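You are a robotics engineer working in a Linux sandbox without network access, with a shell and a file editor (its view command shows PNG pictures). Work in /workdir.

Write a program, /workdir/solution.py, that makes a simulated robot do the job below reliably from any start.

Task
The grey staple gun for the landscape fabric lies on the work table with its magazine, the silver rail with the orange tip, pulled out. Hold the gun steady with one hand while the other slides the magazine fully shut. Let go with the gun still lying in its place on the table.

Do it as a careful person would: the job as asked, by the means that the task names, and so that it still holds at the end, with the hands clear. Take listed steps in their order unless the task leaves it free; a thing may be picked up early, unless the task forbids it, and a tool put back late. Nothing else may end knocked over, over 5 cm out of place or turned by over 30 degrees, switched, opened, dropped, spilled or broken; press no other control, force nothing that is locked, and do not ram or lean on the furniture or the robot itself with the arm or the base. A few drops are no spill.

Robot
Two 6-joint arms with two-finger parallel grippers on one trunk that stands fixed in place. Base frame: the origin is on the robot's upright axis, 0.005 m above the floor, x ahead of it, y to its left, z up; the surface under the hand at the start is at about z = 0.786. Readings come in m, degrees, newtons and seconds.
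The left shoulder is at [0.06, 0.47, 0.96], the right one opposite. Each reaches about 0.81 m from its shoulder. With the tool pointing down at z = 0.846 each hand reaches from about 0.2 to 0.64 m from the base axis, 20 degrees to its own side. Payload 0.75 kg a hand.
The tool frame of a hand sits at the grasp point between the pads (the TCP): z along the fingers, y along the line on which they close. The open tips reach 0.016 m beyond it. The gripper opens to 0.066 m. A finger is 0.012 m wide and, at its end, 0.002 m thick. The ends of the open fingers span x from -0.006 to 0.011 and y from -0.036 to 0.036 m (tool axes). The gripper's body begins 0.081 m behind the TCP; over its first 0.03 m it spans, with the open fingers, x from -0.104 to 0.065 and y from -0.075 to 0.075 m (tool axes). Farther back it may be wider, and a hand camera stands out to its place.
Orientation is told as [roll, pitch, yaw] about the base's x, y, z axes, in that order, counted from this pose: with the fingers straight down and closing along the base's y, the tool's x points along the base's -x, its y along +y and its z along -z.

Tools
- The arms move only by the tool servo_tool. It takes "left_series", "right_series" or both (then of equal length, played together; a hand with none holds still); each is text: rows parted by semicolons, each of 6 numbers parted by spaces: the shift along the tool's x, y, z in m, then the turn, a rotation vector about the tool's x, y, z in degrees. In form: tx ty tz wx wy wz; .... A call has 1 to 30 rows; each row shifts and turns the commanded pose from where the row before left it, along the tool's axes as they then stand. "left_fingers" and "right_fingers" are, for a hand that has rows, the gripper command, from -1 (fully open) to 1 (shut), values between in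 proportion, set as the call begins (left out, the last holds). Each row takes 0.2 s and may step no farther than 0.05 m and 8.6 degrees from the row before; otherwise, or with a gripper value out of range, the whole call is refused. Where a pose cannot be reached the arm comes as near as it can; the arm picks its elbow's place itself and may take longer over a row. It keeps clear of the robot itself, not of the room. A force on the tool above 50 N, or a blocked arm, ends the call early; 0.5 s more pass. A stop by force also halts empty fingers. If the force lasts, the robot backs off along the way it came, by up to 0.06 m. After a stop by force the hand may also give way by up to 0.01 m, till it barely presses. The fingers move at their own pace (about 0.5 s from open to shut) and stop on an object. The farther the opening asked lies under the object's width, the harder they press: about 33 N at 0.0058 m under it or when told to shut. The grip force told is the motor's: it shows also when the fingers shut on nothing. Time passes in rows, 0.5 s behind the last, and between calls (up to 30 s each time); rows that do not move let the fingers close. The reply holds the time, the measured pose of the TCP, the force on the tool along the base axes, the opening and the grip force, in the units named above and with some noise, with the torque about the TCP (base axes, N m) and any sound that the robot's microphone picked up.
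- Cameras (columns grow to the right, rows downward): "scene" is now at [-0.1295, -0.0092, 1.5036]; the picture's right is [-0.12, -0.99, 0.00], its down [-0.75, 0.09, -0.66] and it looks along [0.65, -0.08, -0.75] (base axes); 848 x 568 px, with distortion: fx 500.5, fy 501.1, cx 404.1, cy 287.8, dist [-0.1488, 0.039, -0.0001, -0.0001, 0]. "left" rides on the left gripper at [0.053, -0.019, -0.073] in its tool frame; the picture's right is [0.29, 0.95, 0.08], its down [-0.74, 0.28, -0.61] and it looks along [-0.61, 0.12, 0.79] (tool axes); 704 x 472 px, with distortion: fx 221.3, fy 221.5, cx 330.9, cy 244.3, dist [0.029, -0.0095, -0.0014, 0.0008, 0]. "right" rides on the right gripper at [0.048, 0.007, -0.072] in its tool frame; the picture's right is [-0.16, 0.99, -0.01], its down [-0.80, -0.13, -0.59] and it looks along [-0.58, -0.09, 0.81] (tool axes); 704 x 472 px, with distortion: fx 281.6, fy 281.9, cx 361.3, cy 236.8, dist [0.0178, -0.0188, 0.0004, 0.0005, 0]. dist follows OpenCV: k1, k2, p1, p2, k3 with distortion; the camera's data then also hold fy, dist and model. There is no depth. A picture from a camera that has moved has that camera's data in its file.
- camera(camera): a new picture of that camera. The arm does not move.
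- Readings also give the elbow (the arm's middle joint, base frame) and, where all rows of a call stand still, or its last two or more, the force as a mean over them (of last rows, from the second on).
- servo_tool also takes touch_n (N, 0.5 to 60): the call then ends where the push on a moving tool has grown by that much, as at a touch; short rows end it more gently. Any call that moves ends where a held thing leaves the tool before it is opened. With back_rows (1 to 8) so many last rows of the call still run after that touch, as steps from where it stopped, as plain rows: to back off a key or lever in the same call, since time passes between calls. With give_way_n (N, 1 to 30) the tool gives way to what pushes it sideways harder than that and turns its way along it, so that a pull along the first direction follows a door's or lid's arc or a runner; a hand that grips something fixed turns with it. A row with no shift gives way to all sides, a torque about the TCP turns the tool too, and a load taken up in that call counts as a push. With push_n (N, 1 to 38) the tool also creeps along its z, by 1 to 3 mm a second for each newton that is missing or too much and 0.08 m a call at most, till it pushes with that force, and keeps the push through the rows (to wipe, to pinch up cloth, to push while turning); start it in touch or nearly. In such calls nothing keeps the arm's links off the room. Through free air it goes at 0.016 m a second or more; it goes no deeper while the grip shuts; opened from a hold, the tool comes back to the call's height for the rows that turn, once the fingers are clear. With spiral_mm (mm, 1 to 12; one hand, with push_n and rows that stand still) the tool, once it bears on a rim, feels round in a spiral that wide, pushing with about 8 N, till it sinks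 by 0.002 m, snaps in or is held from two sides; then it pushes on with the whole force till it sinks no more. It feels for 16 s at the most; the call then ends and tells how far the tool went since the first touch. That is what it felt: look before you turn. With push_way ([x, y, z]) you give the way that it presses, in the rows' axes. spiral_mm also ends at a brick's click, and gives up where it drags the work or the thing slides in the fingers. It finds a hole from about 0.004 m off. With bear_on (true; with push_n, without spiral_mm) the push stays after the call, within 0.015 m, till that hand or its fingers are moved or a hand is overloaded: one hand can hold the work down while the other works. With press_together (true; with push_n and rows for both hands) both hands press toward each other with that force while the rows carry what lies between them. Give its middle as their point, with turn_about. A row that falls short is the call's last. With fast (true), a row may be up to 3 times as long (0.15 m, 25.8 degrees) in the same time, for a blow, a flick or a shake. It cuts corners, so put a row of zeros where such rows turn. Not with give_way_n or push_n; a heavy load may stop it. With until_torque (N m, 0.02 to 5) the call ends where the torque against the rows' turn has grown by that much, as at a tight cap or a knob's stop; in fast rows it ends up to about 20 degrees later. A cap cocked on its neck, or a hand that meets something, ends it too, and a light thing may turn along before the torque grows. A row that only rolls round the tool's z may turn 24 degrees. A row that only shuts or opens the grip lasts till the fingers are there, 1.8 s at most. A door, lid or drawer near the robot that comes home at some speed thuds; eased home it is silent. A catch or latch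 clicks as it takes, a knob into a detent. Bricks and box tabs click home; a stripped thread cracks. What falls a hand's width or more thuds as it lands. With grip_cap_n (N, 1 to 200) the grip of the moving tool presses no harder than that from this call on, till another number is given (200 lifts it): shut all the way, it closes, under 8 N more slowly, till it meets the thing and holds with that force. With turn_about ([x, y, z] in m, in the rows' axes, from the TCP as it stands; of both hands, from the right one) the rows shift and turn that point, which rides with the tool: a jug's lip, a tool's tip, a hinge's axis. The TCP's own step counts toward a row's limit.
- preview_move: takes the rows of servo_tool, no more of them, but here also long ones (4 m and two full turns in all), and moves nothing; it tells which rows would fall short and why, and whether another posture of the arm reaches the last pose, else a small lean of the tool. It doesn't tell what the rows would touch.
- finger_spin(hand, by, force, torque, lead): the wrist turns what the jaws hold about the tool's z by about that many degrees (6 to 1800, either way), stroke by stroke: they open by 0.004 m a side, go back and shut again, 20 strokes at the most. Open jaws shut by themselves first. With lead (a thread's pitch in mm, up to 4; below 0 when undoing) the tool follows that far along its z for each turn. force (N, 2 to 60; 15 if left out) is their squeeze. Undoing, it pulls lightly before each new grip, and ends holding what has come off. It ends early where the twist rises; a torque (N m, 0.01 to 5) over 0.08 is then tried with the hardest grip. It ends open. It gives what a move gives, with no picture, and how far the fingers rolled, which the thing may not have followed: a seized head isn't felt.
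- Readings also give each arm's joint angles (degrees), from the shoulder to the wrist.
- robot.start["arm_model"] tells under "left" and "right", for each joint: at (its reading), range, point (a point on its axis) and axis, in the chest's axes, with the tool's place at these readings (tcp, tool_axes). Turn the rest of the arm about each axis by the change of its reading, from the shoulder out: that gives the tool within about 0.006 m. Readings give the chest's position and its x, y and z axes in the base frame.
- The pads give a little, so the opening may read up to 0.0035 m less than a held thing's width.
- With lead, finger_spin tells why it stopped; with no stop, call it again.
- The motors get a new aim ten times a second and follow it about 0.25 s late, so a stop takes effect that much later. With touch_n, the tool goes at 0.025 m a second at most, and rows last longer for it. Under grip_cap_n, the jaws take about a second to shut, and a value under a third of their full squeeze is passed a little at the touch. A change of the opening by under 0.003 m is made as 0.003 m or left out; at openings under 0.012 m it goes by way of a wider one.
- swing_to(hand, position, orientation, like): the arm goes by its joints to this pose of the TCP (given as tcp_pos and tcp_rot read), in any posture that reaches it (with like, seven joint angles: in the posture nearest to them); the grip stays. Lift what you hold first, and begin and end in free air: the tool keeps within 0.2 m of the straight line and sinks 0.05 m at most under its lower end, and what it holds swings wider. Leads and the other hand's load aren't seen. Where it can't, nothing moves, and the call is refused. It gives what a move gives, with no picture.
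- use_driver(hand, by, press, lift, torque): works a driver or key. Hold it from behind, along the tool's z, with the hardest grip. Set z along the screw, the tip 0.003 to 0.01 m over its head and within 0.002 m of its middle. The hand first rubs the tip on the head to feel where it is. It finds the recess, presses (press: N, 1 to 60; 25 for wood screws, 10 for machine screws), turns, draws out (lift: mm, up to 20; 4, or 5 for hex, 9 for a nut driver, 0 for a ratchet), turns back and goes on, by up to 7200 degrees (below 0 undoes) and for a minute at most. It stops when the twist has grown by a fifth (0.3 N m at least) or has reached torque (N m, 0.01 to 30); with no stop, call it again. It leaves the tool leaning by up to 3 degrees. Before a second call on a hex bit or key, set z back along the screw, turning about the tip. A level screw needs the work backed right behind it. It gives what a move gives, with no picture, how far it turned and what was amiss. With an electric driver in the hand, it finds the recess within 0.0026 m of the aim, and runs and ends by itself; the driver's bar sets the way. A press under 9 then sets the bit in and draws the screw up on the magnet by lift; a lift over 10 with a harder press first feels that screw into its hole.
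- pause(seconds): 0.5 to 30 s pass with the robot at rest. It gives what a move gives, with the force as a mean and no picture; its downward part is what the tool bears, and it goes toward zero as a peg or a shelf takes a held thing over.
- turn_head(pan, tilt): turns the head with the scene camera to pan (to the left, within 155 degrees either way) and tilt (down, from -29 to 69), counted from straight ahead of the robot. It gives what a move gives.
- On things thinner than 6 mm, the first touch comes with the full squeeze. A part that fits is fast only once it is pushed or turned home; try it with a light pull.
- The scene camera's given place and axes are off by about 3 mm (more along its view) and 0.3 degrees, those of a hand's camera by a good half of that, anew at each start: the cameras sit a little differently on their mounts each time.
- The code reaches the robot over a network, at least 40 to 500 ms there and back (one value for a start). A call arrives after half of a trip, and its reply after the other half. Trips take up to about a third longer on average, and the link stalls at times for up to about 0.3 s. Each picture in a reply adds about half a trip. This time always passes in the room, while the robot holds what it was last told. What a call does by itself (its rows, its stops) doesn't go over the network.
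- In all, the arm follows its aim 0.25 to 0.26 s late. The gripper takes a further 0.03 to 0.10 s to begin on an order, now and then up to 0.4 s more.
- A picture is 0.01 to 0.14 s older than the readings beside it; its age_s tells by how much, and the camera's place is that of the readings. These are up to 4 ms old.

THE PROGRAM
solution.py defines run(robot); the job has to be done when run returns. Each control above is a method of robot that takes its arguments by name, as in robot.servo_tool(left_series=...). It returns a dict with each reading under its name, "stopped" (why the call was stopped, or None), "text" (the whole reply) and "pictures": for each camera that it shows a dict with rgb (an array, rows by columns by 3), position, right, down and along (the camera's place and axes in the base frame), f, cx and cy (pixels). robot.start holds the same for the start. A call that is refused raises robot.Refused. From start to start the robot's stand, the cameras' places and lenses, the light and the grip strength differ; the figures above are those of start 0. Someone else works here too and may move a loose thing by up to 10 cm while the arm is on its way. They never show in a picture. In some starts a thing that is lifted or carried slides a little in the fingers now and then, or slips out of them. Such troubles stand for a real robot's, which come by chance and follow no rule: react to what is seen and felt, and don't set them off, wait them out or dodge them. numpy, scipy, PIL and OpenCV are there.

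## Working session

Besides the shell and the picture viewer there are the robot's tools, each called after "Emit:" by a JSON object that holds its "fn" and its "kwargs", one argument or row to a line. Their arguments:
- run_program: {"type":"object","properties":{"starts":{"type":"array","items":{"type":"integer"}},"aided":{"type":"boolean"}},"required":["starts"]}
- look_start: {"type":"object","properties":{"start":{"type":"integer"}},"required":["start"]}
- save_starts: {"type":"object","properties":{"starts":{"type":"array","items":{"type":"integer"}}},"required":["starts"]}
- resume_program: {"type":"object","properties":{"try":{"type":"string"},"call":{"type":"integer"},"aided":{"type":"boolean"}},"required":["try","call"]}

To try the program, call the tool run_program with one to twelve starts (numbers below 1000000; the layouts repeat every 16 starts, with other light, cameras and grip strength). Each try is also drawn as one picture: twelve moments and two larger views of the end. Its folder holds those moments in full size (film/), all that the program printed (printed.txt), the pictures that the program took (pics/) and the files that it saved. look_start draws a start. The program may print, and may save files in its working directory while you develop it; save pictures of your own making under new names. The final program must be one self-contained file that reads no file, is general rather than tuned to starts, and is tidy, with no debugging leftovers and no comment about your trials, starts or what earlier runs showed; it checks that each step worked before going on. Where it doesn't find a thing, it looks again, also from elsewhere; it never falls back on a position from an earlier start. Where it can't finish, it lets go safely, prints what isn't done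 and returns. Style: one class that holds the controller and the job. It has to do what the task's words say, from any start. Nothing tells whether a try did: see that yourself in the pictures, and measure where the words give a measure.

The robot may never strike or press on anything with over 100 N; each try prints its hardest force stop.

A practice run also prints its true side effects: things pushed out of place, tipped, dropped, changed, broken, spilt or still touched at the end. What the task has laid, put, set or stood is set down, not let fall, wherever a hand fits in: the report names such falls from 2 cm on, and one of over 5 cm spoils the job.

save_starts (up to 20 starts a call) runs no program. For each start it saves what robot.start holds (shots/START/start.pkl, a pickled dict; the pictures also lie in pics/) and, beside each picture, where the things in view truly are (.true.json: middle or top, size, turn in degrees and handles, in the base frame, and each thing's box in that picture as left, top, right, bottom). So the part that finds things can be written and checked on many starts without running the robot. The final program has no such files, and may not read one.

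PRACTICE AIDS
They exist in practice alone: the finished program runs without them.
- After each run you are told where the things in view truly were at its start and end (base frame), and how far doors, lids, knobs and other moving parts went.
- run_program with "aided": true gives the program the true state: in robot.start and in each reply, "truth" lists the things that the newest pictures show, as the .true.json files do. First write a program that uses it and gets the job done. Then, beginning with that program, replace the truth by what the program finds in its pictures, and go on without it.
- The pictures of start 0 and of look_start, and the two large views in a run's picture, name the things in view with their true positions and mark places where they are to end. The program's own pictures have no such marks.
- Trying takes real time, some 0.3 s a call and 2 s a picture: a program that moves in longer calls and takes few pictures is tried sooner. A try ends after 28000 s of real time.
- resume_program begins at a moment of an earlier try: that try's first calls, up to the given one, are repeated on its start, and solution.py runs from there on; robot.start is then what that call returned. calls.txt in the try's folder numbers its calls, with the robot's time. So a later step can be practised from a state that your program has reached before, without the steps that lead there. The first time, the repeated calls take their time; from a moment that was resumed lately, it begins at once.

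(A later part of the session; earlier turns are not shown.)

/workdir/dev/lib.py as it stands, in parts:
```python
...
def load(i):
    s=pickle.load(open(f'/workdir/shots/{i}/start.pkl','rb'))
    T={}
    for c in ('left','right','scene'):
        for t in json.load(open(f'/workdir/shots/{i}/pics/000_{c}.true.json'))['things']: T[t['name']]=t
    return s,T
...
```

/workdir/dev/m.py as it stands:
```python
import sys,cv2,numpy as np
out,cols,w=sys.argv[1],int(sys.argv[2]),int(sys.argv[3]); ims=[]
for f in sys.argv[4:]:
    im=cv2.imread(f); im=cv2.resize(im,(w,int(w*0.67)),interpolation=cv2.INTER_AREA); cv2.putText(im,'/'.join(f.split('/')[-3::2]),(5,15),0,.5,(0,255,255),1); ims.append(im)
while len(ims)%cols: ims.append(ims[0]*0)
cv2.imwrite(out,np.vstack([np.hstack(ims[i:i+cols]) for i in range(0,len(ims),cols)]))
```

View /workdir/dev/o.png

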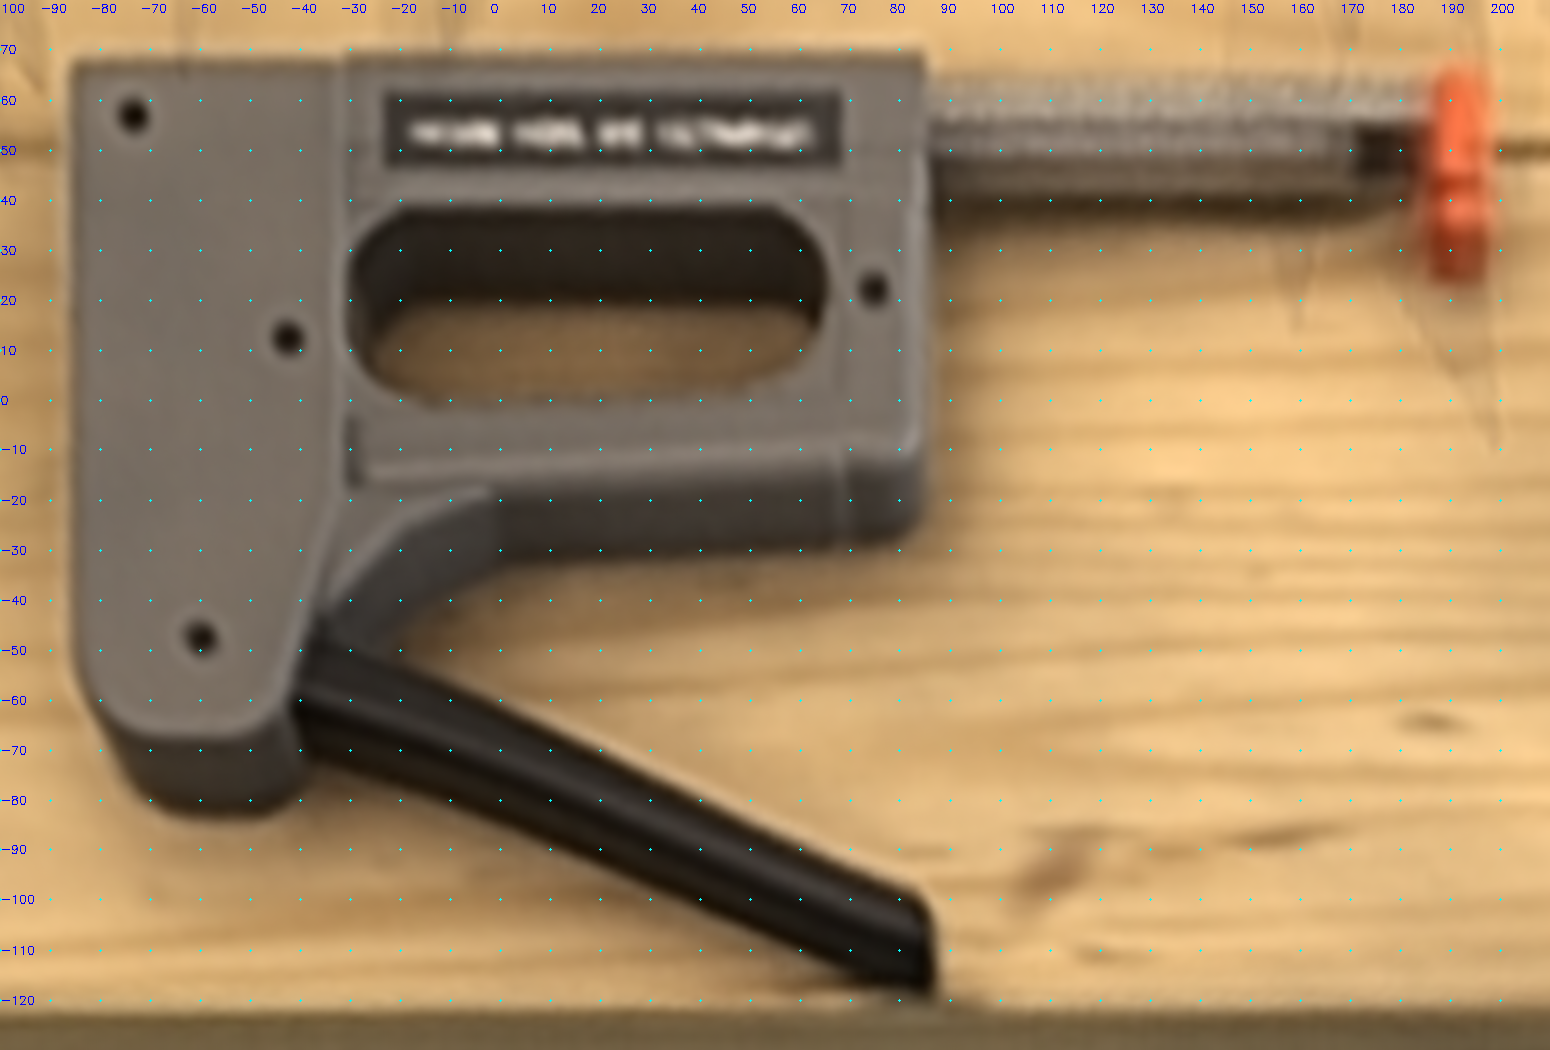

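```bash
cd /workdir && cat > solution.py <<'E'
import numpy as np, pickle
from scipy.spatial.transform import Rotation as Rot
R0=np.diag([-1.,1,-1])
def rpy(r): return Rot.from_euler('xyz',r,degrees=True).as_matrix()@R0
class C:
    def __init__(s,robot):
        s.r=robot; s.last=robot.start; s.log=[robot.start]
        s.cmd={h:s.pose(h) for h in('left','right')}
    def pose(s,h): return np.array(s.last[h+'_tcp_pos']),rpy(s.last[h+'_tcp_rot'])
    def move(s,step=0.03,still=0,kw={},**goals):
        n=1
        for h,(p,R) in goals.items():
            p0,Ra=s.cmd[h]
            n=max(n,int(np.ceil(np.linalg.norm(p-p0)/step)),int(np.ceil(np.degrees(Rot.from_matrix(Ra.T@R).magnitude())/7)))
        a=dict(kw)
        for h,(p,R) in goals.items():
            p0,Ra=s.cmd[h]; w=Rot.from_matrix(Ra.T@R).as_rotvec()/n; rows=[]
            for i in range(n):
                Ri=Ra@Rot.from_rotvec(w*i).as_matrix()
                rows.append(' '.join('%.5f'%x for x in [*(Ri.T@(p-p0)/n),*np.degrees(w)]))
            rows+=['0 0 0 0 0 0']*still
            a[h+'_series']=';'.join(rows); s.cmd[h]=(np.array(p),R)
        s.last=s.r.servo_tool(**a); s.last['cmd']=dict(s.cmd); s.log.append(s.last)
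        extra={k:v for k,v in s.last.items() if k not in s.r.start and 'allow' not in k and k!='cmd'}
        print('t',s.last['time_s'],'stopped',s.last['stopped'],extra)
        for h in('left','right'):
            p,R=s.pose(h)
            print(' ',h[0],np.round(s.G@(p-s.o)*1000,1),'err',np.round(s.G@(p-s.cmd[h][0])*1000,1),'deg',np.round(Rot.from_matrix(R@s.cmd[h][1].T).as_rotvec(degrees=True),1),'F',np.round(s.G@s.last[h+'_wrist_force']),'op',s.last[h+'_opening'],s.last[h+'_finger_force'])
    def cam(s,*cs):
        for c in cs:
            r=s.r.camera(camera=c); s.log.append(r)
            if c=='scene':
                T={t['name']:t for t in r['truth']}
                if 'staple gun' in T: print('   gun',np.round(s.G@(T['staple gun']['centre']-s.o)*1000),T['staple gun']['yaw'],'mag',T.get('staple magazine',{}).get('now'))
        return r
def run(robot):
    c=C(robot)
    T={t['name']:t for t in robot.start['truth']}
    g=T['staple gun']; a=np.radians(g['yaw']); o=np.array(g['centre']); k=g['size'][0]/.172; o[2]=g['foot_top_z'][0]
    u=-np.array([np.cos(a),np.sin(a),0]); z=np.array([0,0,1.]); v=np.cross(z,u); y=g['yaw']-90
    c.o=o; c.G=np.array([u,v,z]); out=T['staple magazine']['now']
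    P=lambda a,b,h:o+k*(a*u+b*v)+h*z
    print('k',k)
    RL=rpy([0,20,y+90]); RR=rpy([0,35,y-90])
    lead=RR@np.array([0.011,0,0.016])
    F=P(0.099,0.056,0.018)+out*u-lead
    c.move(left=(P(0.015,0.054,0.13),RL),right=(F+0.07*u+0.08*z,RR),kw=dict(right_fingers=1,left_fingers=-0.8))
    c.cam('scene','left','right')
    def to(h,p,R): return (c.cmd[h][0]+p-c.pose(h)[0],R)
    c.move(left=to('left',P(0.015,0.054,0.075),RL),right=to('right',F+0.05*u+0.035*z,RR))
    c.cam('left','right')
    c.move(left=to('left',P(0.015,0.054,0.055),RL),right=to('right',F+0.03*u+0.015*z,RR))
    c.cam('scene','left','right')
    c.move(left=to('left',P(0.015,0.054,0.027),RL),step=0.01)
    c.cam('left')
    c.move(left=c.cmd['left'],kw=dict(left_fingers=1),still=2)
    c.move(right=to('right',F+0.012*u+0.002*z,RR))
    c.cam('scene','left','right')
    for i in range(14):
        p=c.cmd['right'][0]-u*(0.025 if i<4 else 0.005)
        c.move(right=(p,RR),step=0.005)
        c.cam('scene')
        if i%2: c.cam('right')
        if c.last['stopped']: break
    c.cam('left')
    c.move(right=(c.cmd['right'][0]+0.06*u,RR),step=0.01)
    c.cam('scene','right')
    c.move(left=c.cmd['left'],kw=dict(left_fingers=-0.6),still=2)
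    c.move(left=(c.cmd['left'][0]+0.1*z,RL),right=(c.cmd['right'][0]+0.08*z+0.03*u,RR),step=0.02)
    c.cam('scene','left','right')
    pickle.dump(c.log,open('log.pkl','wb'))
E
```

```text
(no output)
```

Emit:
{"fn": "run_program", "kwargs": {
  "starts": [6,0],
  "aided": true
}}

```text
start 6: the program ran to its end; ended at 41 s after 62 calls; force stops 0; side effects: none; picture: runs/003_start6/film.png
truly, at the start (base frame, m): staple gun middle [0.368, 0.121, 0.803], turned 92.0 degrees; staple magazine middle [0.434, -0.023, 0.803], slid to 0.1021 (shut 0.0, open 0.102); magazine catch middle [0.417, -0.074, 0.803], slid to -0.0 (shut 0.0, open 0.005); staple gun lever middle [0.296, 0.107, 0.803], turned to -0.0 degrees (shut 0.0, open 27.0)
truly, at the end (base frame, m): staple gun middle [0.368, 0.12, 0.803], turned 99.0 degrees; staple magazine middle [0.441, 0.058, 0.803], slid to 0.0296 (shut 0.0, open 0.102); magazine catch middle [0.43, 0.005, 0.803], slid to -0.0 (shut 0.0, open 0.005); staple gun lever middle [0.298, 0.097, 0.803], turned to -0.0 degrees (shut 0.0, open 27.0); staple strip middle [0.607, 0.325, 0.797], turned -129.0 degrees; staple strip middle [0.623, 0.312, 0.797], turned -129.0 degrees; staple box middle [0.615, 0.318, 0.798], turned -129.0 degrees; sanding block middle [0.378, 0.453, 0.804], turned -88.0 degrees; herb box middle [0.835, 0.207, 0.86], turned -87.0 degrees
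truly, parts that move: staple magazine slides from 0 (shut) to 102 (open) mm: 102.1 at the start, 12.5 to 102.1 on the way, 29.6 at the end; magazine catch slides from 0 (shut) to 5 (open) mm: -0 at the start, -0 to -0 on the way, -0 at the end; staple gun lever turns from 0 (shut) to 27 (open) degrees: -0 at the start, -0 to -0 on the way, -0 at the end
-0.1 -0.5  0.5] F [-8. -2.  6.] op 0.0307 26.7
  r [127.2  70.6  20.6] err [15.8 13.1 -0.5] deg [-0.9 -0.3 -1.4] F [ 22. -14.   3.] op 0.0 19.3
   gun [-3.  5. 14.] 99.0 mag 0.0265
t 27.5 stopped None {}
  l [ 8.1 61.5 24.1] err [-4.8  6.8  5.7] deg [-0.1 -0.5  0.7] F [-8. -1.  9.] op 0.0304 26.5
  r [125.5  73.   18.4] err [19.1 15.5 -2.7] deg [-1.1 -0.2 -1.5] F [ 26. -13.   4.] op 0.0 19.5
   gun [-3.  5. 14.] 99.0 mag 0.0257
t 28.6 stopped None {}
  l [ 8.  61.5 24.1] err [-4.9  6.8  5.7] deg [-0.1 -0.4  0.6] F [-9.  0.  8.] op 0.0304 26.8
  r [123.1  76.   18.1] err [21.7 18.6 -3. ] deg [-1.1 -0.2 -1.8] F [ 28. -14.   3.] op 0.0 19.3
   gun [-3.  5. 14.] 99.0 mag 0.0237
t 30.0 stopped None {}
  l [ 7.4 61.5 24.2] err [-5.6  6.9  5.8] deg [ 0.  -0.5  0.7] F [-10.  -1.   7.] op 0.0304 27.2
  r [116.7  75.2  18.6] err [20.3 17.7 -2.5] deg [-1.2 -0.3 -1.7] F [ 27. -14.   4.] op 0.0 19.3
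   gun [-4.  5. 14.] 99.0 mag 0.0181
t 31.2 stopped None {}
  l [ 6.6 61.8 24.1] err [-6.4  7.2  5.7] deg [ 0.  -0.4  0.8] F [-9. -0. 10.] op 0.0304 26.8
  r [115.3  78.8  18.3] err [23.9 21.4 -2.8] deg [-1.4 -0.3 -2.1] F [ 31. -14.   4.] op 0.0 19.2
   gun [-4.  5. 14.] 100.0 mag 0.0177
t 32.8 stopped None {}
  l [ 6.  62.2 23.9] err [-7.   7.6  5.5] deg [ 0.1 -0.4  0.9] F [-12.  -1.   9.] op 0.0304 26.4
  r [113.1  81.8  18.1] err [26.7 24.3 -3. ] deg [-1.5 -0.4 -2.3] F [ 32. -13.   4.] op 0.0 19.5
   gun [-5.  6. 14.] 100.0 mag 0.0171
t 34.1 stopped None {}
  l [ 5.2 62.5 23.8] err [-7.8  7.8  5.4] deg [ 0.1 -0.3  1.1] F [-11.  -1.   9.] op 0.0304 26.5
  r [107.4  81.7  17.2] err [26.  24.2 -3.9] deg [-1.5 -0.3 -2.3] F [ 33. -14.   4.] op 0.0 19.2
   gun [-5.  6. 14.] 100.0 mag 0.0125
t 36.8 stopped None {}
  l [12.4 56.6 23.7] err [-0.6  2.   5.3] deg [-0.2 -0.4 -0.3] F [-3. -2.  5.] op 0.0304 26.7
  r [137.   52.   11.2] err [-4.4 -5.5 -9.9] deg [-0.5  1.2  0.4] F [-15.  14.  -4.] op 0.0 19.3
   gun [ 1. -0. 14.] 99.0 mag 0.0128
t 38.8 stopped None {'left_mean force': [-1.06, 1.56, 4.46], 'right_mean force': [13.48, 14.46, -4.58]}
  l [14.2 55.5 23.7] err [1.3 0.9 5.3] deg [-0.3 -0.4  0.1] F [-1. -1.  6.] op 0.0535 0.0
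  r [137.5  51.9  11.1] err [ -3.9  -5.5 -10. ] deg [-0.5  1.2  0.3] F [-14.  13.  -5.] op 0.0 19.7
t 40.5 stopped None {}
  l [ 11.   50.7 100.7] err [ -2.   -3.9 -17.7] deg [1.  1.7 0. ] F [ 2.  1. -9.] op 0.0535 0.0
  r [168.8  54.7  86.3] err [ -2.6  -2.7 -14.8] deg [-0.7  1.1  0.2] F [-12.  15.  -5.] op 0.0 19.3
   gun [ 1. -0. 14.] 99.0 mag 0.0296

start 0: the program ran to its end; ended at 60 s after 62 calls; force stops 0; side effects: none; picture: runs/003_start0/film.png
truly, at the start (base frame, m): staple gun middle [0.397, 0.014, 0.8], turned 83.0 degrees; staple magazine middle [0.442, -0.131, 0.8], slid to 0.0957 (shut 0.0, open 0.101); staple gun lever middle [0.325, 0.011, 0.8], turned to -0.0 degrees (shut 0.0, open 27.0); magazine catch middle [0.418, -0.179, 0.8], slid to -0.0 (shut 0.0, open 0.005); walnut stain tin middle [0.661, -0.181, 0.843], turned 145.0 degrees; sanding block middle [0.456, 0.338, 0.799], turned -97.0 degrees; staple strip middle [0.654, 0.203, 0.794], turned -117.0 degrees; staple box middle [0.662, 0.199, 0.794], turned -117.0 degrees; staple strip middle [0.67, 0.195, 0.794], turned -117.0 degrees; large landscape fabric sheet middle [0.694, -0.576, 0.79], its own corners [[0.446, -0.813, 0.8], [0.51, -0.284, 0.787], [0.523, -0.284, 0.806], [0.46, -0.813, 0.8]], 18% lying open
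truly, at the end (base frame, m): staple gun middle [0.402, 0.02, 0.8], turned 84.0 degrees; staple magazine middle [0.455, -0.054, 0.8], slid to 0.0244 (shut 0.0, open 0.101); magazine catch middle [0.431, -0.102, 0.8], slid to -0.0 (shut 0.0, open 0.005); staple gun lever middle [0.329, 0.016, 0.8], turned to -0.0 degrees (shut 0.0, open 27.0); walnut stain tin middle [0.661, -0.181, 0.843], turned 145.0 degrees; staple strip middle [0.654, 0.203, 0.794], turned -117.0 degrees; staple box middle [0.662, 0.199, 0.794], turned -117.0 degrees; staple strip middle [0.67, 0.195, 0.794], turned -117.0 degrees; sanding block middle [0.456, 0.338, 0.799], turned -97.0 degrees; herb box middle [0.87, 0.083, 0.856], turned -95.0 degrees
truly, parts that move: staple magazine slides from 0 (shut) to 101 (open) mm: 95.7 at the start, 13.1 to 95.7 on the way, 24.4 at the end; staple gun lever turns from 0 (shut) to 27 (open) degrees: -0 at the start, -0 to -0 on the way, -0 at the end; magazine catch slides from 0 (shut) to 5 (open) mm: -0 at the start, -0 to -0 on the way, -0 at the end
] op 0.0305 33.2
  r [125.8  71.2  16.7] err [22.5 15.4 -4.9] deg [-1.6 -0.1 -1.6] F [ 29. -11.   4.] op 0.0 25.5
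   gun [-19.  17.  14.] 85.0 mag 0.0329
t 38.7 stopped None {}
  l [-6.7 71.4 24.9] err [-18.3  16.8   8.2] deg [ 0.3 -0.3  2.4] F [-9.  7.  8.] op 0.0306 33.0
  r [120.8  72.4  15.4] err [22.5 16.6 -6.2] deg [-1.6 -0.2 -1.7] F [ 29. -10.   5.] op 0.0 25.6
   gun [-19.  17.  14.] 85.0 mag 0.0283
t 40.5 stopped None {}
  l [-6.9 71.5 24.9] err [-18.5  16.9   8.2] deg [ 0.3 -0.3  2.5] F [-10.   4.   7.] op 0.0306 33.1
  r [115.9  73.1  15.8] err [22.6 17.3 -5.8] deg [-1.7 -0.3 -1.7] F [ 29. -10.   4.] op 0.0 25.4
   gun [-19.  17.  14.] 85.0 mag 0.0239
t 42.8 stopped None {}
  l [-7.1 71.6 24.8] err [-18.7  17.    8.1] deg [ 0.4 -0.3  2.5] F [-10.   3.   7.] op 0.0304 33.5
  r [112.3  74.8  14.9] err [24.  19.1 -6.7] deg [-1.8 -0.3 -1.8] F [ 29. -11.   5.] op 0.0 25.6
   gun [-19.  17.  14.] 85.0 mag 0.0213
t 44.5 stopped None {}
  l [-7.1 71.7 24.7] err [-18.7  17.1   8. ] deg [ 0.4 -0.3  2.5] F [-12.   4.   9.] op 0.0304 33.1
  r [109.5  75.9  14.7] err [26.2 20.2 -6.9] deg [-1.8 -0.3 -2. ] F [ 32. -10.   5.] op 0.0 25.9
   gun [-20.  17.  14.] 85.0 mag 0.019
t 46.8 stopped None {}
  l [-7.5 71.9 24.7] err [-19.1  17.3   8. ] deg [ 0.4 -0.3  2.5] F [-13.   3.  10.] op 0.0305 33.1
  r [105.6  77.5  14.8] err [27.4 21.7 -6.8] deg [-1.9 -0.3 -2.1] F [ 34. -11.   6.] op 0.0 25.6
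   gun [-20.  17.  14.] 86.0 mag 0.0157
t 48.5 stopped None {}
  l [-8.6 72.2 24.7] err [-20.2  17.6   8. ] deg [ 0.5 -0.4  2.5] F [-13.   2.   9.] op 0.0304 33.0
  r [101.7  79.2  14.9] err [28.4 23.5 -6.7] deg [-1.9 -0.4 -2.3] F [34. -9.  5.] op 0.0 26.1
   gun [-20.  18.  14.] 86.0 mag 0.0132
t 52.3 stopped None {}
  l [ 9.3 58.2 24.3] err [-2.3  3.6  7.6] deg [-0.2 -0.3 -0.1] F [-2. -0.  3.] op 0.0302 33.0
  r [129.6  53.5  13.9] err [-3.6 -2.2 -7.7] deg [-0.4  0.5  0.4] F [-11.  10.  -5.] op 0.0 25.2
   gun [-7.  4. 14.] 84.0 mag 0.0139
t 55.6 stopped None {'left_mean force': [2.2, -1.37, 0.16], 'right_mean force': [10.82, 9.25, -4.71]}
  l [ 9.1 58.3 24.1] err [-2.6  3.7  7.4] deg [-0.2 -0.5 -0. ] F [1. 2. 0.] op 0.0532 0.1
  r [131.2  54.3  13.8] err [-2.1 -1.4 -7.8] deg [-0.4  0.5  0.2] F [-11.  10.  -5.] op 0.0 25.4
t 57.6 stopped None {}
  l [ 9.6 52.9 94. ] err [ -2.   -1.7 -22.7] deg [ 1.3  1.6 -0.1] F [ 2.  1. -8.] op 0.0532 0.0
  r [161.2  55.   90.5] err [ -2.1  -0.8 -11.1] deg [-0.7  0.6  0.2] F [-9. 11. -6.] op 0.0 25.5
   gun [-7.  4. 14.] 84.0 mag 0.0244
```

```bash
cd /workdir && head -45 runs/003_start6/printed.txt | cut -c1-170;echo; head -41 runs/003_start0/printed.txt | cut -c1-170; ls runs/003_start6/pics/*.png | xargs -n1 basename | tr '\n' ' '
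```

```text
k 1.005813953488372
t 3.4 stopped None {}
  l [ 15.   53.  136.5] err [-0.1 -1.3  6.5] deg [-0.4 -0.3 -0.6] F [-1. -1.  5.] op 0.0591 0.0
  r [287.5  54.1  95.8] err [-2.4 -2.2 -9. ] deg [-0.5  1.   0.9] F [-7. 14. -4.] op 0.0 19.3
   gun [ 0.  0. 14.] 92.0 mag 0.1021
t 5.5 stopped None {}
  l [16.5 55.3 75.9] err [ 1.3 -0.4  7.4] deg [-0.6 -0.2 -0. ] F [1. 2. 6.] op 0.0591 0.1
  r [273.2  55.8  74.9] err [ 1.  -2.8  6.1] deg [ 0.1  0.4 -0. ] F [  7. -12.   3.] op 0.0 19.5
t 7.1 stopped None {}
  l [15.9 54.4 56.2] err [ 2.1 -0.3  8.6] deg [-0.7 -0.3 -0.1] F [2. 1. 6.] op 0.0591 0.1
  r [249.8  57.5  39.8] err [ 0.8 -1.6  6.1] deg [0.1 0.4 0.1] F [  7. -11.   4.] op 0.0 19.3
   gun [ 0.  0. 14.] 92.0 mag 0.1021
t 9.2 stopped None {}
  l [16.5 55.3 26.2] err [3.6 0.6 7.8] deg [-0.7 -0.2 -0.2] F [1. 1. 5.] op 0.0591 0.1
  r [249.4  57.9  39.4] err [ 0.5 -1.1  5.7] deg [ 0.2  0.3 -0.1] F [  7. -12.   6.] op 0.0 19.3
t 10.9 stopped None {'left_mean force': [0.16, 0.37, 6.14], 'right_mean force': [-10.39, -7.4, 4.27]}
  l [16.6 55.4 24.9] err [3.7 0.7 6.5] deg [-0.9 -0.3 -0.1] F [-3. -3.  6.] op 0.031 27.2
  r [249.4  57.9  39.4] err [ 0.5 -1.1  5.7] deg [ 0.2  0.3 -0.1] F [  6. -11.   5.] op 0.0 19.0
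t 11.8 stopped None {}
  l [16.6 55.4 24.9] err [3.7 0.7 6.5] deg [-0.9 -0.4 -0.1] F [-3. -4.  6.] op 0.031 26.8
  r [231.7  55.9  27.4] err [ 0.3 -1.5  6.3] deg [0.1 0.2 0.3] F [  8. -11.   5.] op 0.0 19.2
   gun [ 1.  2. 14.] 93.0 mag 0.1021
t 14.5 stopped None {}
  l [16.5 55.5 24.9] err [3.6 0.8 6.5] deg [-0.9 -0.4 -0.1] F [-3. -2.  6.] op 0.031 26.6
  r [208.1  56.   26.3] err [ 1.7 -1.5  5.2] deg [ 0.2  0.3 -0. ] F [ 10. -11.   4.] op 0.0 19.1
   gun [ 1.  2. 14.] 93.0 mag 0.0952
t 16.6 stopped None {}
  l [16.5 55.5 24.9] err [3.6 0.8 6.5] deg [-0.8 -0.4 -0.1] F [-3. -2.  5.] op 0.031 27.3
  r [183.   57.8  25.6] err [1.6 0.4 4.5] deg [ 0.1  0.1 -0.1] F [ 10. -13.   3.] op 0.0 19.5
   gun [ 1.  2. 14.] 93.0 mag 0.0707
t 19.0 stopped None {}
  l [15.3 56.3 24.8] err [2.3 1.7 6.4] deg [-0.7 -0.4  0.2] F [-4. -3.  6.] op 0.031 27.0
  r [164.2  62.6  23.4] err [7.8 5.1 2.3] deg [-0.2 -0.1 -0.7] F [ 16. -13.   3.] op 0.0 18.8
   gun [ 1.  2. 14.] 94.0 mag 0.0533
t 21.0 stopped None {}
  l [ 9.8 60.2 24.4] err [-3.1  5.6  6. ] deg [-0.2 -0.6  0.2] F [-7. -1.  9.] op 0.0304 27.0
  r [149.2  70.9  20.2] err [17.8 13.5 -0.9] deg [-0.9 -0.2 -1.4] F [ 24. -13.   3.] op 0.0 19.6
   gun [-2.  4. 14.] 98.0 mag 0.0467
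t 22.4 stopped None {}
  l [ 8.9 60.5 24.2] err [-4.   5.9  5.8] deg [-0.1 -0.5  0.5] F [-7. -1. 10.] op 0.0304 26.9
  r [147.   73.8  18.8] err [20.6 16.3 -2.3] deg [-1.  -0.2 -1.8] F [ 26. -13.   4.] op 0.0 19.3
   gun [-3.  4. 14.] 99.0 mag 0.0456
t 23.5 stopped None {}
  l [ 8.4 60.8 24.1] err [-4.5  6.2  5.7] deg [-0.1 -0.5  0.4] F [-9. -0.  5.] op 0.0304 26.7
  r [137.4  70.5  20. ] err [16.  13.1 -1.1] deg [-0.7 -0.2 -1.3] F [ 23. -13.   4.] op 0.0 19.3

k 1.0
t 4.0 stopped None {}
  l [ 15.1  52.1 134.3] err [ 0.1 -1.9  4.3] deg [ 0.2  0.1 -0.5] F [-13. -15.   0.] op 0.059 0.1
  r [283.3  55.8  98.5] err [ 0.4 -0.2 -6.3] deg [-0.3  0.7  0.7] F [-5. 13. -4.] op 0.0 25.5
   gun [ 0.  0. 14.] 83.0 mag 0.0957
t 7.0 stopped None {}
  l [17.  54.8 80.8] err [ 2.  -1.1 10.1] deg [-0.2 -0.3 -0.3] F [2. 3. 6.] op 0.059 0.0
  r [264.1  58.2  72.5] err [1.6 2.1 6.4] deg [ 0.1 -0.7  0.1] F [ 1. -2.  4.] op 0.0 26.3
t 9.5 stopped None {}
  l [16.4 54.5 55.2] err [ 3.4 -0.6 10.3] deg [-0.3 -0.2 -0.2] F [3. 3. 5.] op 0.059 0.1
  r [243.5  54.3  39.2] err [2.2 0.3 5.8] deg [-0.  -0.2  0.1] F [ 6. -9.  4.] op 0.0 25.6
   gun [ 0.  0. 14.] 83.0 mag 0.0957
t 12.7 stopped None {}
  l [14.9 55.  27.4] err [ 3.3  0.4 10.7] deg [-0.3 -0.3 -0.3] F [3. 2. 5.] op 0.059 0.2
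  r [243.   54.2  38.6] err [1.7 0.3 5.2] deg [-0.  -0.2  0. ] F [ 5. -9.  4.] op 0.0 25.8
t 15.0 stopped None {'left_mean force': [-3.92, 3.63, 5.17], 'right_mean force': [-9.72, -5.03, 4.92]}
  l [14.5 54.5 25.4] err [ 2.9 -0.1  8.7] deg [-0.3 -0.1 -0.1] F [-10. -14.   4.] op 0.0299 33.2
  r [242.9  54.2  38.6] err [1.6 0.3 5.2] deg [-0.  -0.2  0. ] F [  6. -10.   5.] op 0.0 25.8
t 16.2 stopped None {}
  l [14.5 54.5 25.4] err [ 2.9 -0.1  8.7] deg [-0.3 -0.1 -0.1] F [-10. -14.   3.] op 0.0299 33.6
  r [225.   55.5  26.9] err [ 1.7 -0.2  5.3] deg [-0.  -0.4  0.3] F [ 6. -8.  6.] op 0.0 25.2
   gun [-0.  1. 14.] 83.0 mag 0.0957
t 19.9 stopped None {}
  l [14.5 54.5 25.4] err [ 2.9 -0.1  8.7] deg [-0.3 -0.1 -0.1] F [-11. -15.   3.] op 0.0299 32.9
  r [199.4  56.5  26.2] err [1.1 0.8 4.6] deg [-0.  -0.3 -0. ] F [  8. -10.   3.] op 0.0 26.7
   gun [-0.  1. 14.] 83.0 mag 0.0851
t 22.7 stopped None {}
  l [14.  54.8 25.4] err [2.4 0.2 8.7] deg [-0.3 -0.1  0. ] F [-11. -14.   4.] op 0.0299 32.9
  r [177.7  57.9  24.8] err [4.4 2.1 3.2] deg [-0.2 -0.3 -0.1] F [11. -8.  5.] op 0.0 25.5
   gun [-0.  1. 14.] 84.0 mag 0.0644
t 25.9 stopped None {}
  l [ 3.3 63.5 25.2] err [-8.3  8.9  8.5] deg [0.  0.1 1.6] F [ 4. 15. 12.] op 0.0298 32.8
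  r [166.1  66.5  19. ] err [17.9 10.8 -2.6] deg [-1.1 -0.2 -1.3] F [23. -9.  5.] op 0.0 25.5
   gun [-9.  9. 14.] 85.0 mag 0.0641
t 28.5 stopped None {}
  l [-5.8 70.6 24.9] err [-17.5  16.    8.2] deg [ 0.3 -0.2  2.5] F [-6.  8.  8.] op 0.0305 32.8
  r [144.1  70.   18.6] err [20.9 14.3 -3. ] deg [-1.4 -0.1 -1.6] F [ 27. -10.   5.] op 0.0 25.8
   gun [-19.  16.  14.] 85.0 mag 0.0511
t 30.8 stopped None {}
  l [-6.  70.8 24.9] err [-17.6  16.2   8.2] deg [ 0.3 -0.3  2.3] F [-7.  7. 10.] op 0.0305 33.0
  r [139.7  69.4  17.6] err [21.4 13.7 -4. ] deg [-1.5 -0.1 -1.5] F [ 28. -10.   5.] op 0.0 25.7
000_left.png 000_right.png 000_scene.png 002_scene.png 003_left.png 004_right.png 006_left.png 007_right.png 009_scene.png 010_left.png 011_right.png 013_left.png 016_scene.png 017_left.png 018_right.png 020_scene.png 022_scene.png 023_right.png 025_scene.png 027_scene.png 028_right.png 030_scene.png 032_scene.png 033_right.png 035_scene.png 037_scene.png 038_right.png 040_scene.png 042_scene.png 043_right.png 045_scene.png 047_scene.png 048_right.png 050_scene.png 052_scene.png 053_right.png 054_left.png 056_scene.png 057_right.png 060_scene.png 061_left.png 062_right.png 
```

View /workdir/runs/003_start6/film.png

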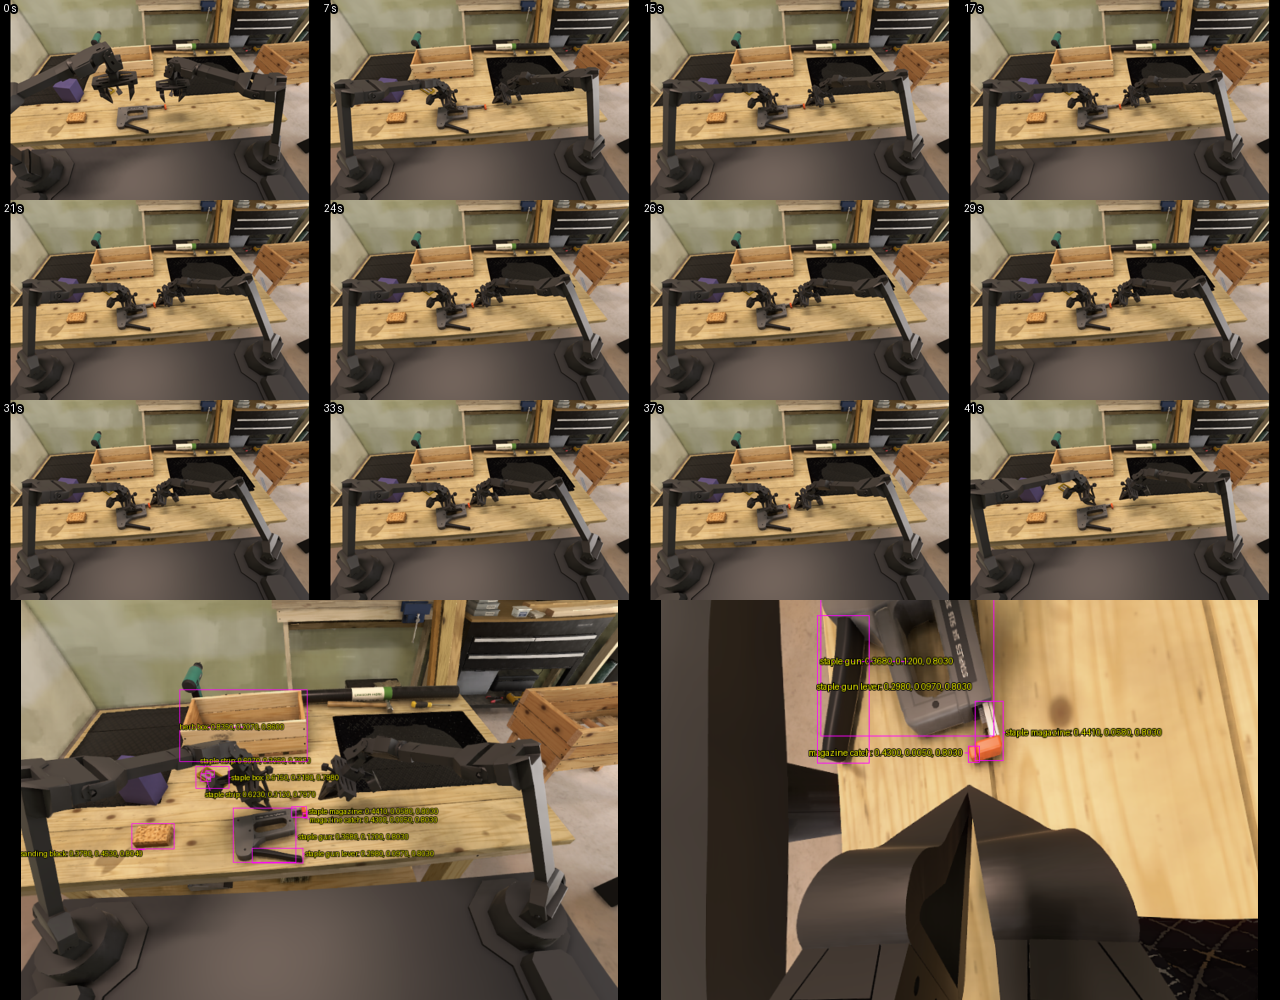

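```bash
cd /workdir && cat > dev/kin.py <<'E'
import numpy as np,pickle,sys
from scipy.spatial.transform import Rotation as Rot
R0=np.diag([-1.,1,-1])
def rpy(r): return Rot.from_euler('xyz',r,degrees=True).as_matrix()@R0
IDX=[0,1,3,4,5,6]
def fk(s,h,q):
    m=s['arm_model'][h]; R=np.eye(3); t=np.zeros(3); A=[];P=[]
    for j,i in enumerate(IDX):
        a=np.array(m['axis'][i]); a=a/np.linalg.norm(a); p=np.array(m['point'][i])
        A.append(R@a);P.append(R@p+t)
        Q=Rot.from_rotvec(a*(q[j]-np.radians(m['at'][i]))).as_matrix()
        t=t+R@(p-Q@p); R=R@Q
    p=R@m['tcp']+t; A=np.array(A);P=np.array(P)
    return p+s['chest position'],R@Rot.from_matrix(np.array(m['tool_axes']).T).as_matrix(),np.vstack([np.cross(A,p-P).T,A.T])
def ik(s,h,p,R,q):
    q=q.copy()
    for _ in range(30):
        p0,Ra,J=fk(s,h,q); e=np.r_[p-p0,Rot.from_matrix(R@Ra.T).as_rotvec()]
        q+=np.clip(np.linalg.solve(J.T@J+1e-6*np.eye(6),J.T@e),-.3,.3)
    return q
if __name__=='__main__':
    np.set_printoptions(precision=2,suppress=True,linewidth=200)
    for d in sys.argv[1:]:
        L=pickle.load(open(d+'/log.pkl','rb')); s=L[0]
        for h in('left','right'):
            E=[];T=[];Q=[];D=[]
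            for r in L:
                if 'cmd' not in r: continue
                q=np.radians(r[h+'_joint angles'])[IDX]; p,R,J=fk(s,h,q); D.append(p-r[h+'_tcp_pos'])
                q=ik(s,h,np.array(r[h+'_tcp_pos']),rpy(r[h+'_tcp_rot']),q)
                qc=ik(s,h,*r['cmd'][h],q); E.append(q-qc); Q.append(q); T.append(J.T@np.r_[r[h+'_wrist_force'],r[h+'_moment']])
            E=np.array(E);T=np.array(T)
            print(d,h,'fk err',np.abs(D).max(0)*1000,'kp',[np.round(np.polyfit(E[:,j],T[:,j],1),1).tolist() for j in range(6)])
            if 'start0' in d:
                for q,e,t in list(zip(Q,E,T))[:11]+list(zip(Q,E,T))[-4:]: print(np.degrees(q).round(1),np.degrees(e),t.round(1))
E
python3 dev/kin.py runs/003_start6 runs/003_start0; P=runs/003_start6/pics; python3 dev/m.py dev/a.png 3 560 $P/003_left.png $P/010_left.png $P/017_left.png $P/004_right.png $P/011_right.png $P/018_right.png $P/028_right.png $P/053_right.png $P/052_scene.png
```

```text
runs/003_start6 left fk err [0.61 0.74 0.5 ] kp [[203.8, -0.1], [170.9, -1.0], [115.0, -0.2], [48.5, -0.2], [-10.1, 0.3], [12.8, 0.0]]
runs/003_start6 right fk err [0.75 0.64 0.9 ] kp [[120.9, 0.1], [1.0, 1.0], [501.8, 2.0], [91.4, 0.0], [62.1, 1.5], [-6.9, 0.1]]
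runs/003_start0 left fk err [0.66 0.54 0.79] kp [[183.8, 0.3], [197.4, -1.1], [-93.0, -1.5], [86.4, 0.1], [49.1, -0.2], [16.4, -0.0]]
[ 46.   50.9  38.1  15.8  78.8 127. ] [ 0.12 -0.09 -0.69 -0.06  1.06 -0.14] [ 0.9  1.3  4.1 -0.2  4.4 -0.1]
[ 46.   52.5  45.4  16.5  69.6 124.6] [ 0.23 -0.72 -0.52 -0.16  0.79  0.23] [ 0.1 -3.6 -2.5  0.3 -0.5 -0. ]
[ 45.9  53.7  48.1  17.1  65.9 123.3] [ 0.27 -0.51 -0.95 -0.09  0.99  0.4 ] [ 0.4 -3.1 -2.3  0.4 -0.5  0. ]
[ 45.8  55.5  50.   17.6  62.4 121.9] [ 0.21 -0.55 -0.96 -0.16  1.    0.3 ] [ 0.7 -3.3 -2.2  0.4 -0.4  0. ]
[ 45.8  55.6  50.3  17.8  62.2 121.9] [ 0.18 -0.49 -0.68 -0.02  0.8   0.31] [ 1.5 -0.2  3.1  0.1  3.  -0. ]
[ 45.8  55.6  50.3  17.8  62.2 121.9] [ 0.18 -0.49 -0.68 -0.02  0.8   0.31] [ 1.4  0.3  3.3 -0.1  2.9 -0. ]
[ 45.8  55.6  50.3  17.8  62.2 121.9] [ 0.18 -0.49 -0.68 -0.02  0.8   0.31] [ 1.4  0.7  3.8 -0.   3.3  0. ]
[ 45.7  55.6  50.2  17.8  62.2 122. ] [ 0.12 -0.47 -0.73  0.01  0.86  0.43] [ 0.9 -0.5  2.9  0.1  2.9  0. ]
[ 44.5  55.5  50.3  17.5  62.4 122.5] [-1.11 -0.53 -0.65 -0.23  1.06  0.88] [-4.3 -8.5 -6.9 -0.  -2.5  0.2]
[ 43.5  55.3  50.7  17.1  62.2 122.4] [-2.08 -0.74 -0.24 -0.63  0.83  0.86] [-6.  -4.8 -2.8 -0.8 -0.5  0.2]
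[ 43.5  55.3  50.7  17.1  62.2 122.2] [-2.09 -0.74 -0.24 -0.65  0.81  0.67] [-6.3 -5.8 -3.2 -0.8 -0.5  0.2]
[ 43.3  55.2  51.   16.9  62.1 122.3] [-2.29 -0.87  0.02 -0.88  0.71  0.74] [-7.  -4.9 -1.5 -1.1  0.4  0.3]
[ 45.2  55.4  50.7  17.7  61.9 121.3] [-0.39 -0.61 -0.26 -0.07  0.56 -0.29] [-0.7 -1.4 -0.3 -0.1  0.5 -0.1]
[ 45.2  55.4  50.8  17.6  61.8 121.4] [-0.37 -0.62 -0.22 -0.22  0.49 -0.2 ] [-0.3 -0.3 -0.5  0.  -0.2  0. ]
[ 45.5  52.5  42.6  16.4  74.8 125.7] [-0.12  2.02  0.27  0.27 -0.2  -0.31] [ 0.2  4.5  1.9 -0.2 -0.6 -0. ]
runs/003_start0 right fk err [0.86 0.58 0.59] kp [[130.6, 0.1], [28.3, 0.9], [460.4, 1.3], [83.5, 0.6], [34.1, 1.2], [0.3, 0.0]]
[ 13.4  12.9 116.5  46.   48.4  79.1] [-0.06  1.14 -0.39 -0.28  0.33 -0.43] [-1.2  0.9 -3.4  0.4 -2.2 -0.1]
[ 16.2  17.  116.8  51.   42.7  75.1] [-0.35 -0.87 -0.13 -0.46  0.43  0.09] [ 0.3 -1.3 -0.1  0.   0.7 -0.1]
[ 19.4  22.5 116.3  56.   38.3  71.6] [-0.3  -0.99  0.16 -0.9   0.5   0.65] [ 0.7 -0.3  3.1 -0.7  1.8 -0.1]
[ 19.4  22.6 116.3  56.2  38.1  71.6] [-0.21 -0.9   0.18 -0.75  0.34  0.62] [ 0.9 -0.2  3.1 -0.7  1.8 -0.1]
[ 19.5  22.6 116.3  56.2  38.1  71.6] [-0.2  -0.9   0.17 -0.75  0.34  0.64] [ 1.  -0.3  3.4 -0.7  2.  -0.1]
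[ 21.8  25.5 114.2  57.7  36.4  71.6] [-0.18 -0.96  0.31 -0.72  0.29  0.27] [ 0.7 -0.7  2.8 -0.7  1.8 -0.1]
[ 25.1  27.3 110.9  56.9  35.3  76. ] [-0.12 -0.75  0.15 -0.62  0.12  0.53] [ 0.5  0.6  4.1 -0.7  2.   0.1]
[ 27.7  29.1 107.6  55.3  34.6  80.2] [-0.52 -0.68  0.33 -0.75  0.12  0.27] [-0.9 -0.   3.8 -0.8  1.7  0.1]
[ 28.8  31.4 104.2  52.7  33.8  84.7] [-2.2  -0.33  0.78 -1.46 -0.14  0.1 ] [-4.9  0.9  6.6 -1.8  1.6  0.1]
[31.  33.5 99.9 49.7 33.7 90.2] [-2.56 -0.34  0.75 -2.05 -0.    0.56] [-5.5  1.5  7.8 -2.1  1.9  0.1]
[31.5 34.  99.2 49.3 33.7 91.1] [-2.54 -0.33  0.92 -2.   -0.06  0.38] [-5.9  1.6  8.2 -2.3  2.1  0.1]
[ 34.7  38.6  90.5  43.8  34.  100.4] [-3.48 -0.14  1.06 -2.15 -0.24  0.09] [-8.7  1.8  8.8 -2.7  2.1  0.1]
[ 33.1  34.3 100.1  52.5  33.7  88. ] [ 0.54  1.28 -0.78 -0.32 -0.08  0.41] [-0.1  0.5 -3.7  0.6 -1.7 -0. ]
[ 32.9  34.2 100.3  52.6  33.6  87.9] [ 0.35  1.2  -0.6  -0.19 -0.15  0.27] [-0.2  0.1 -4.1  0.8 -1.9  0. ]
[ 29.7  22.4 102.8  43.2  41.8  96.9] [ 0.39  1.55 -0.39 -0.24 -0.43  0.05] [-1.2  1.6 -3.2  0.4 -2.7  0. ]
```

View /workdir/dev/a.png

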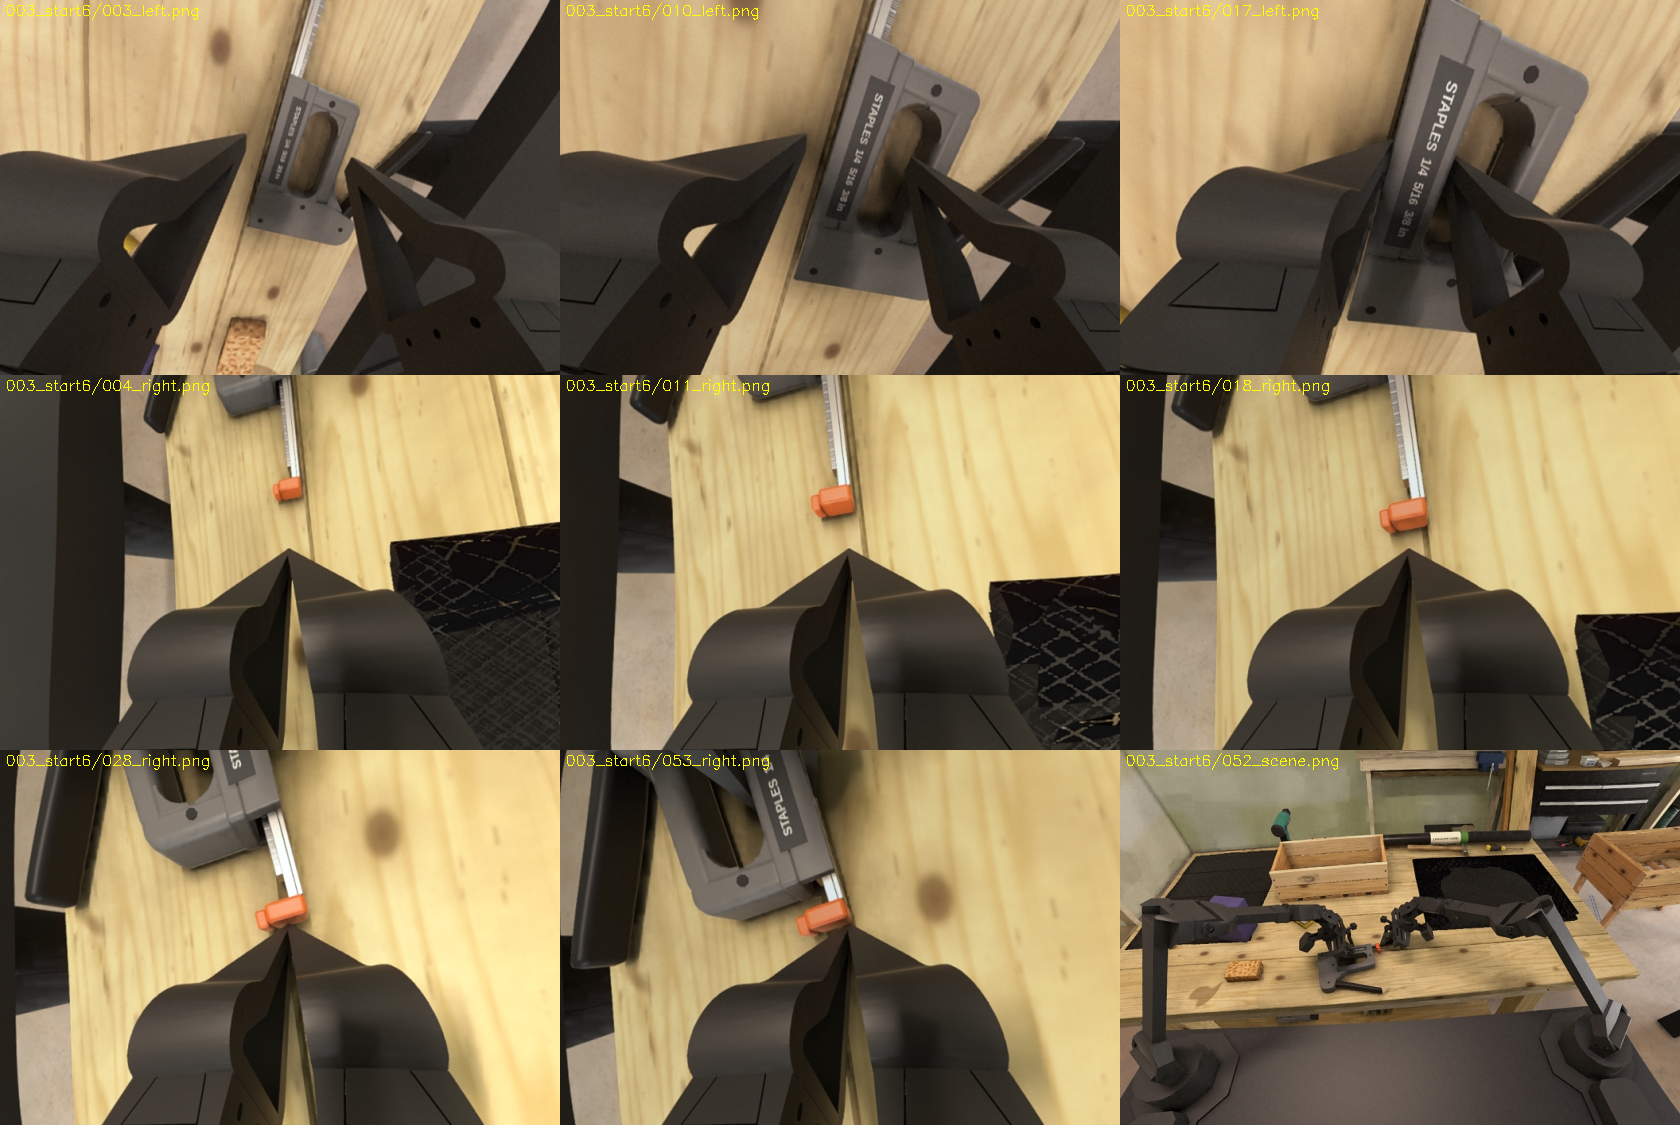

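```bash
cd /workdir && python3 -c "
import cv2,numpy as np
def c(f,x,y,w=400,h=270): return cv2.resize(cv2.imread(f)[y:y+h,x:x+w],(800,540),interpolation=cv2.INTER_CUBIC)
P='runs/003_start0/pics/';Q='runs/003_start6/pics/'
ims=[c(Q+'010_left.png',200,20,520,351),c(P+'053_right.png',100,0),c(Q+'053_right.png',100,0),c('runs/002_start1/pics/018_right.png',400,0,304,205)]
cv2.imwrite('dev/c.png',np.vstack([np.hstack(ims[:2]),np.hstack(ims[2:])]))"
```

```text
[ WARN:0@0.021] global loadsave.cpp:275 findDecoder imread_('runs/003_start0/pics/053_right.png'): can't open/read file: check file path/integrity
Traceback (most recent call last):
  File "<string>", line 5, in <module>
    ims=[c(Q+'010_left.png',200,20,520,351),c(P+'053_right.png',100,0),c(Q+'053_right.png',100,0),c('runs/002_start1/pics/018_right.png',400,0,304,205)]
                                            ~^^^^^^^^^^^^^^^^^^^^^^^^^
  File "<string>", line 3, in c
    def c(f,x,y,w=400,h=270): return cv2.resize(cv2.imread(f)[y:y+h,x:x+w],(800,540),interpolation=cv2.INTER_CUBIC)
                                                ~~~~~~~~~~~~~^^^^^^^^^^^^^
TypeError: 'NoneType' object is not subscriptable
```

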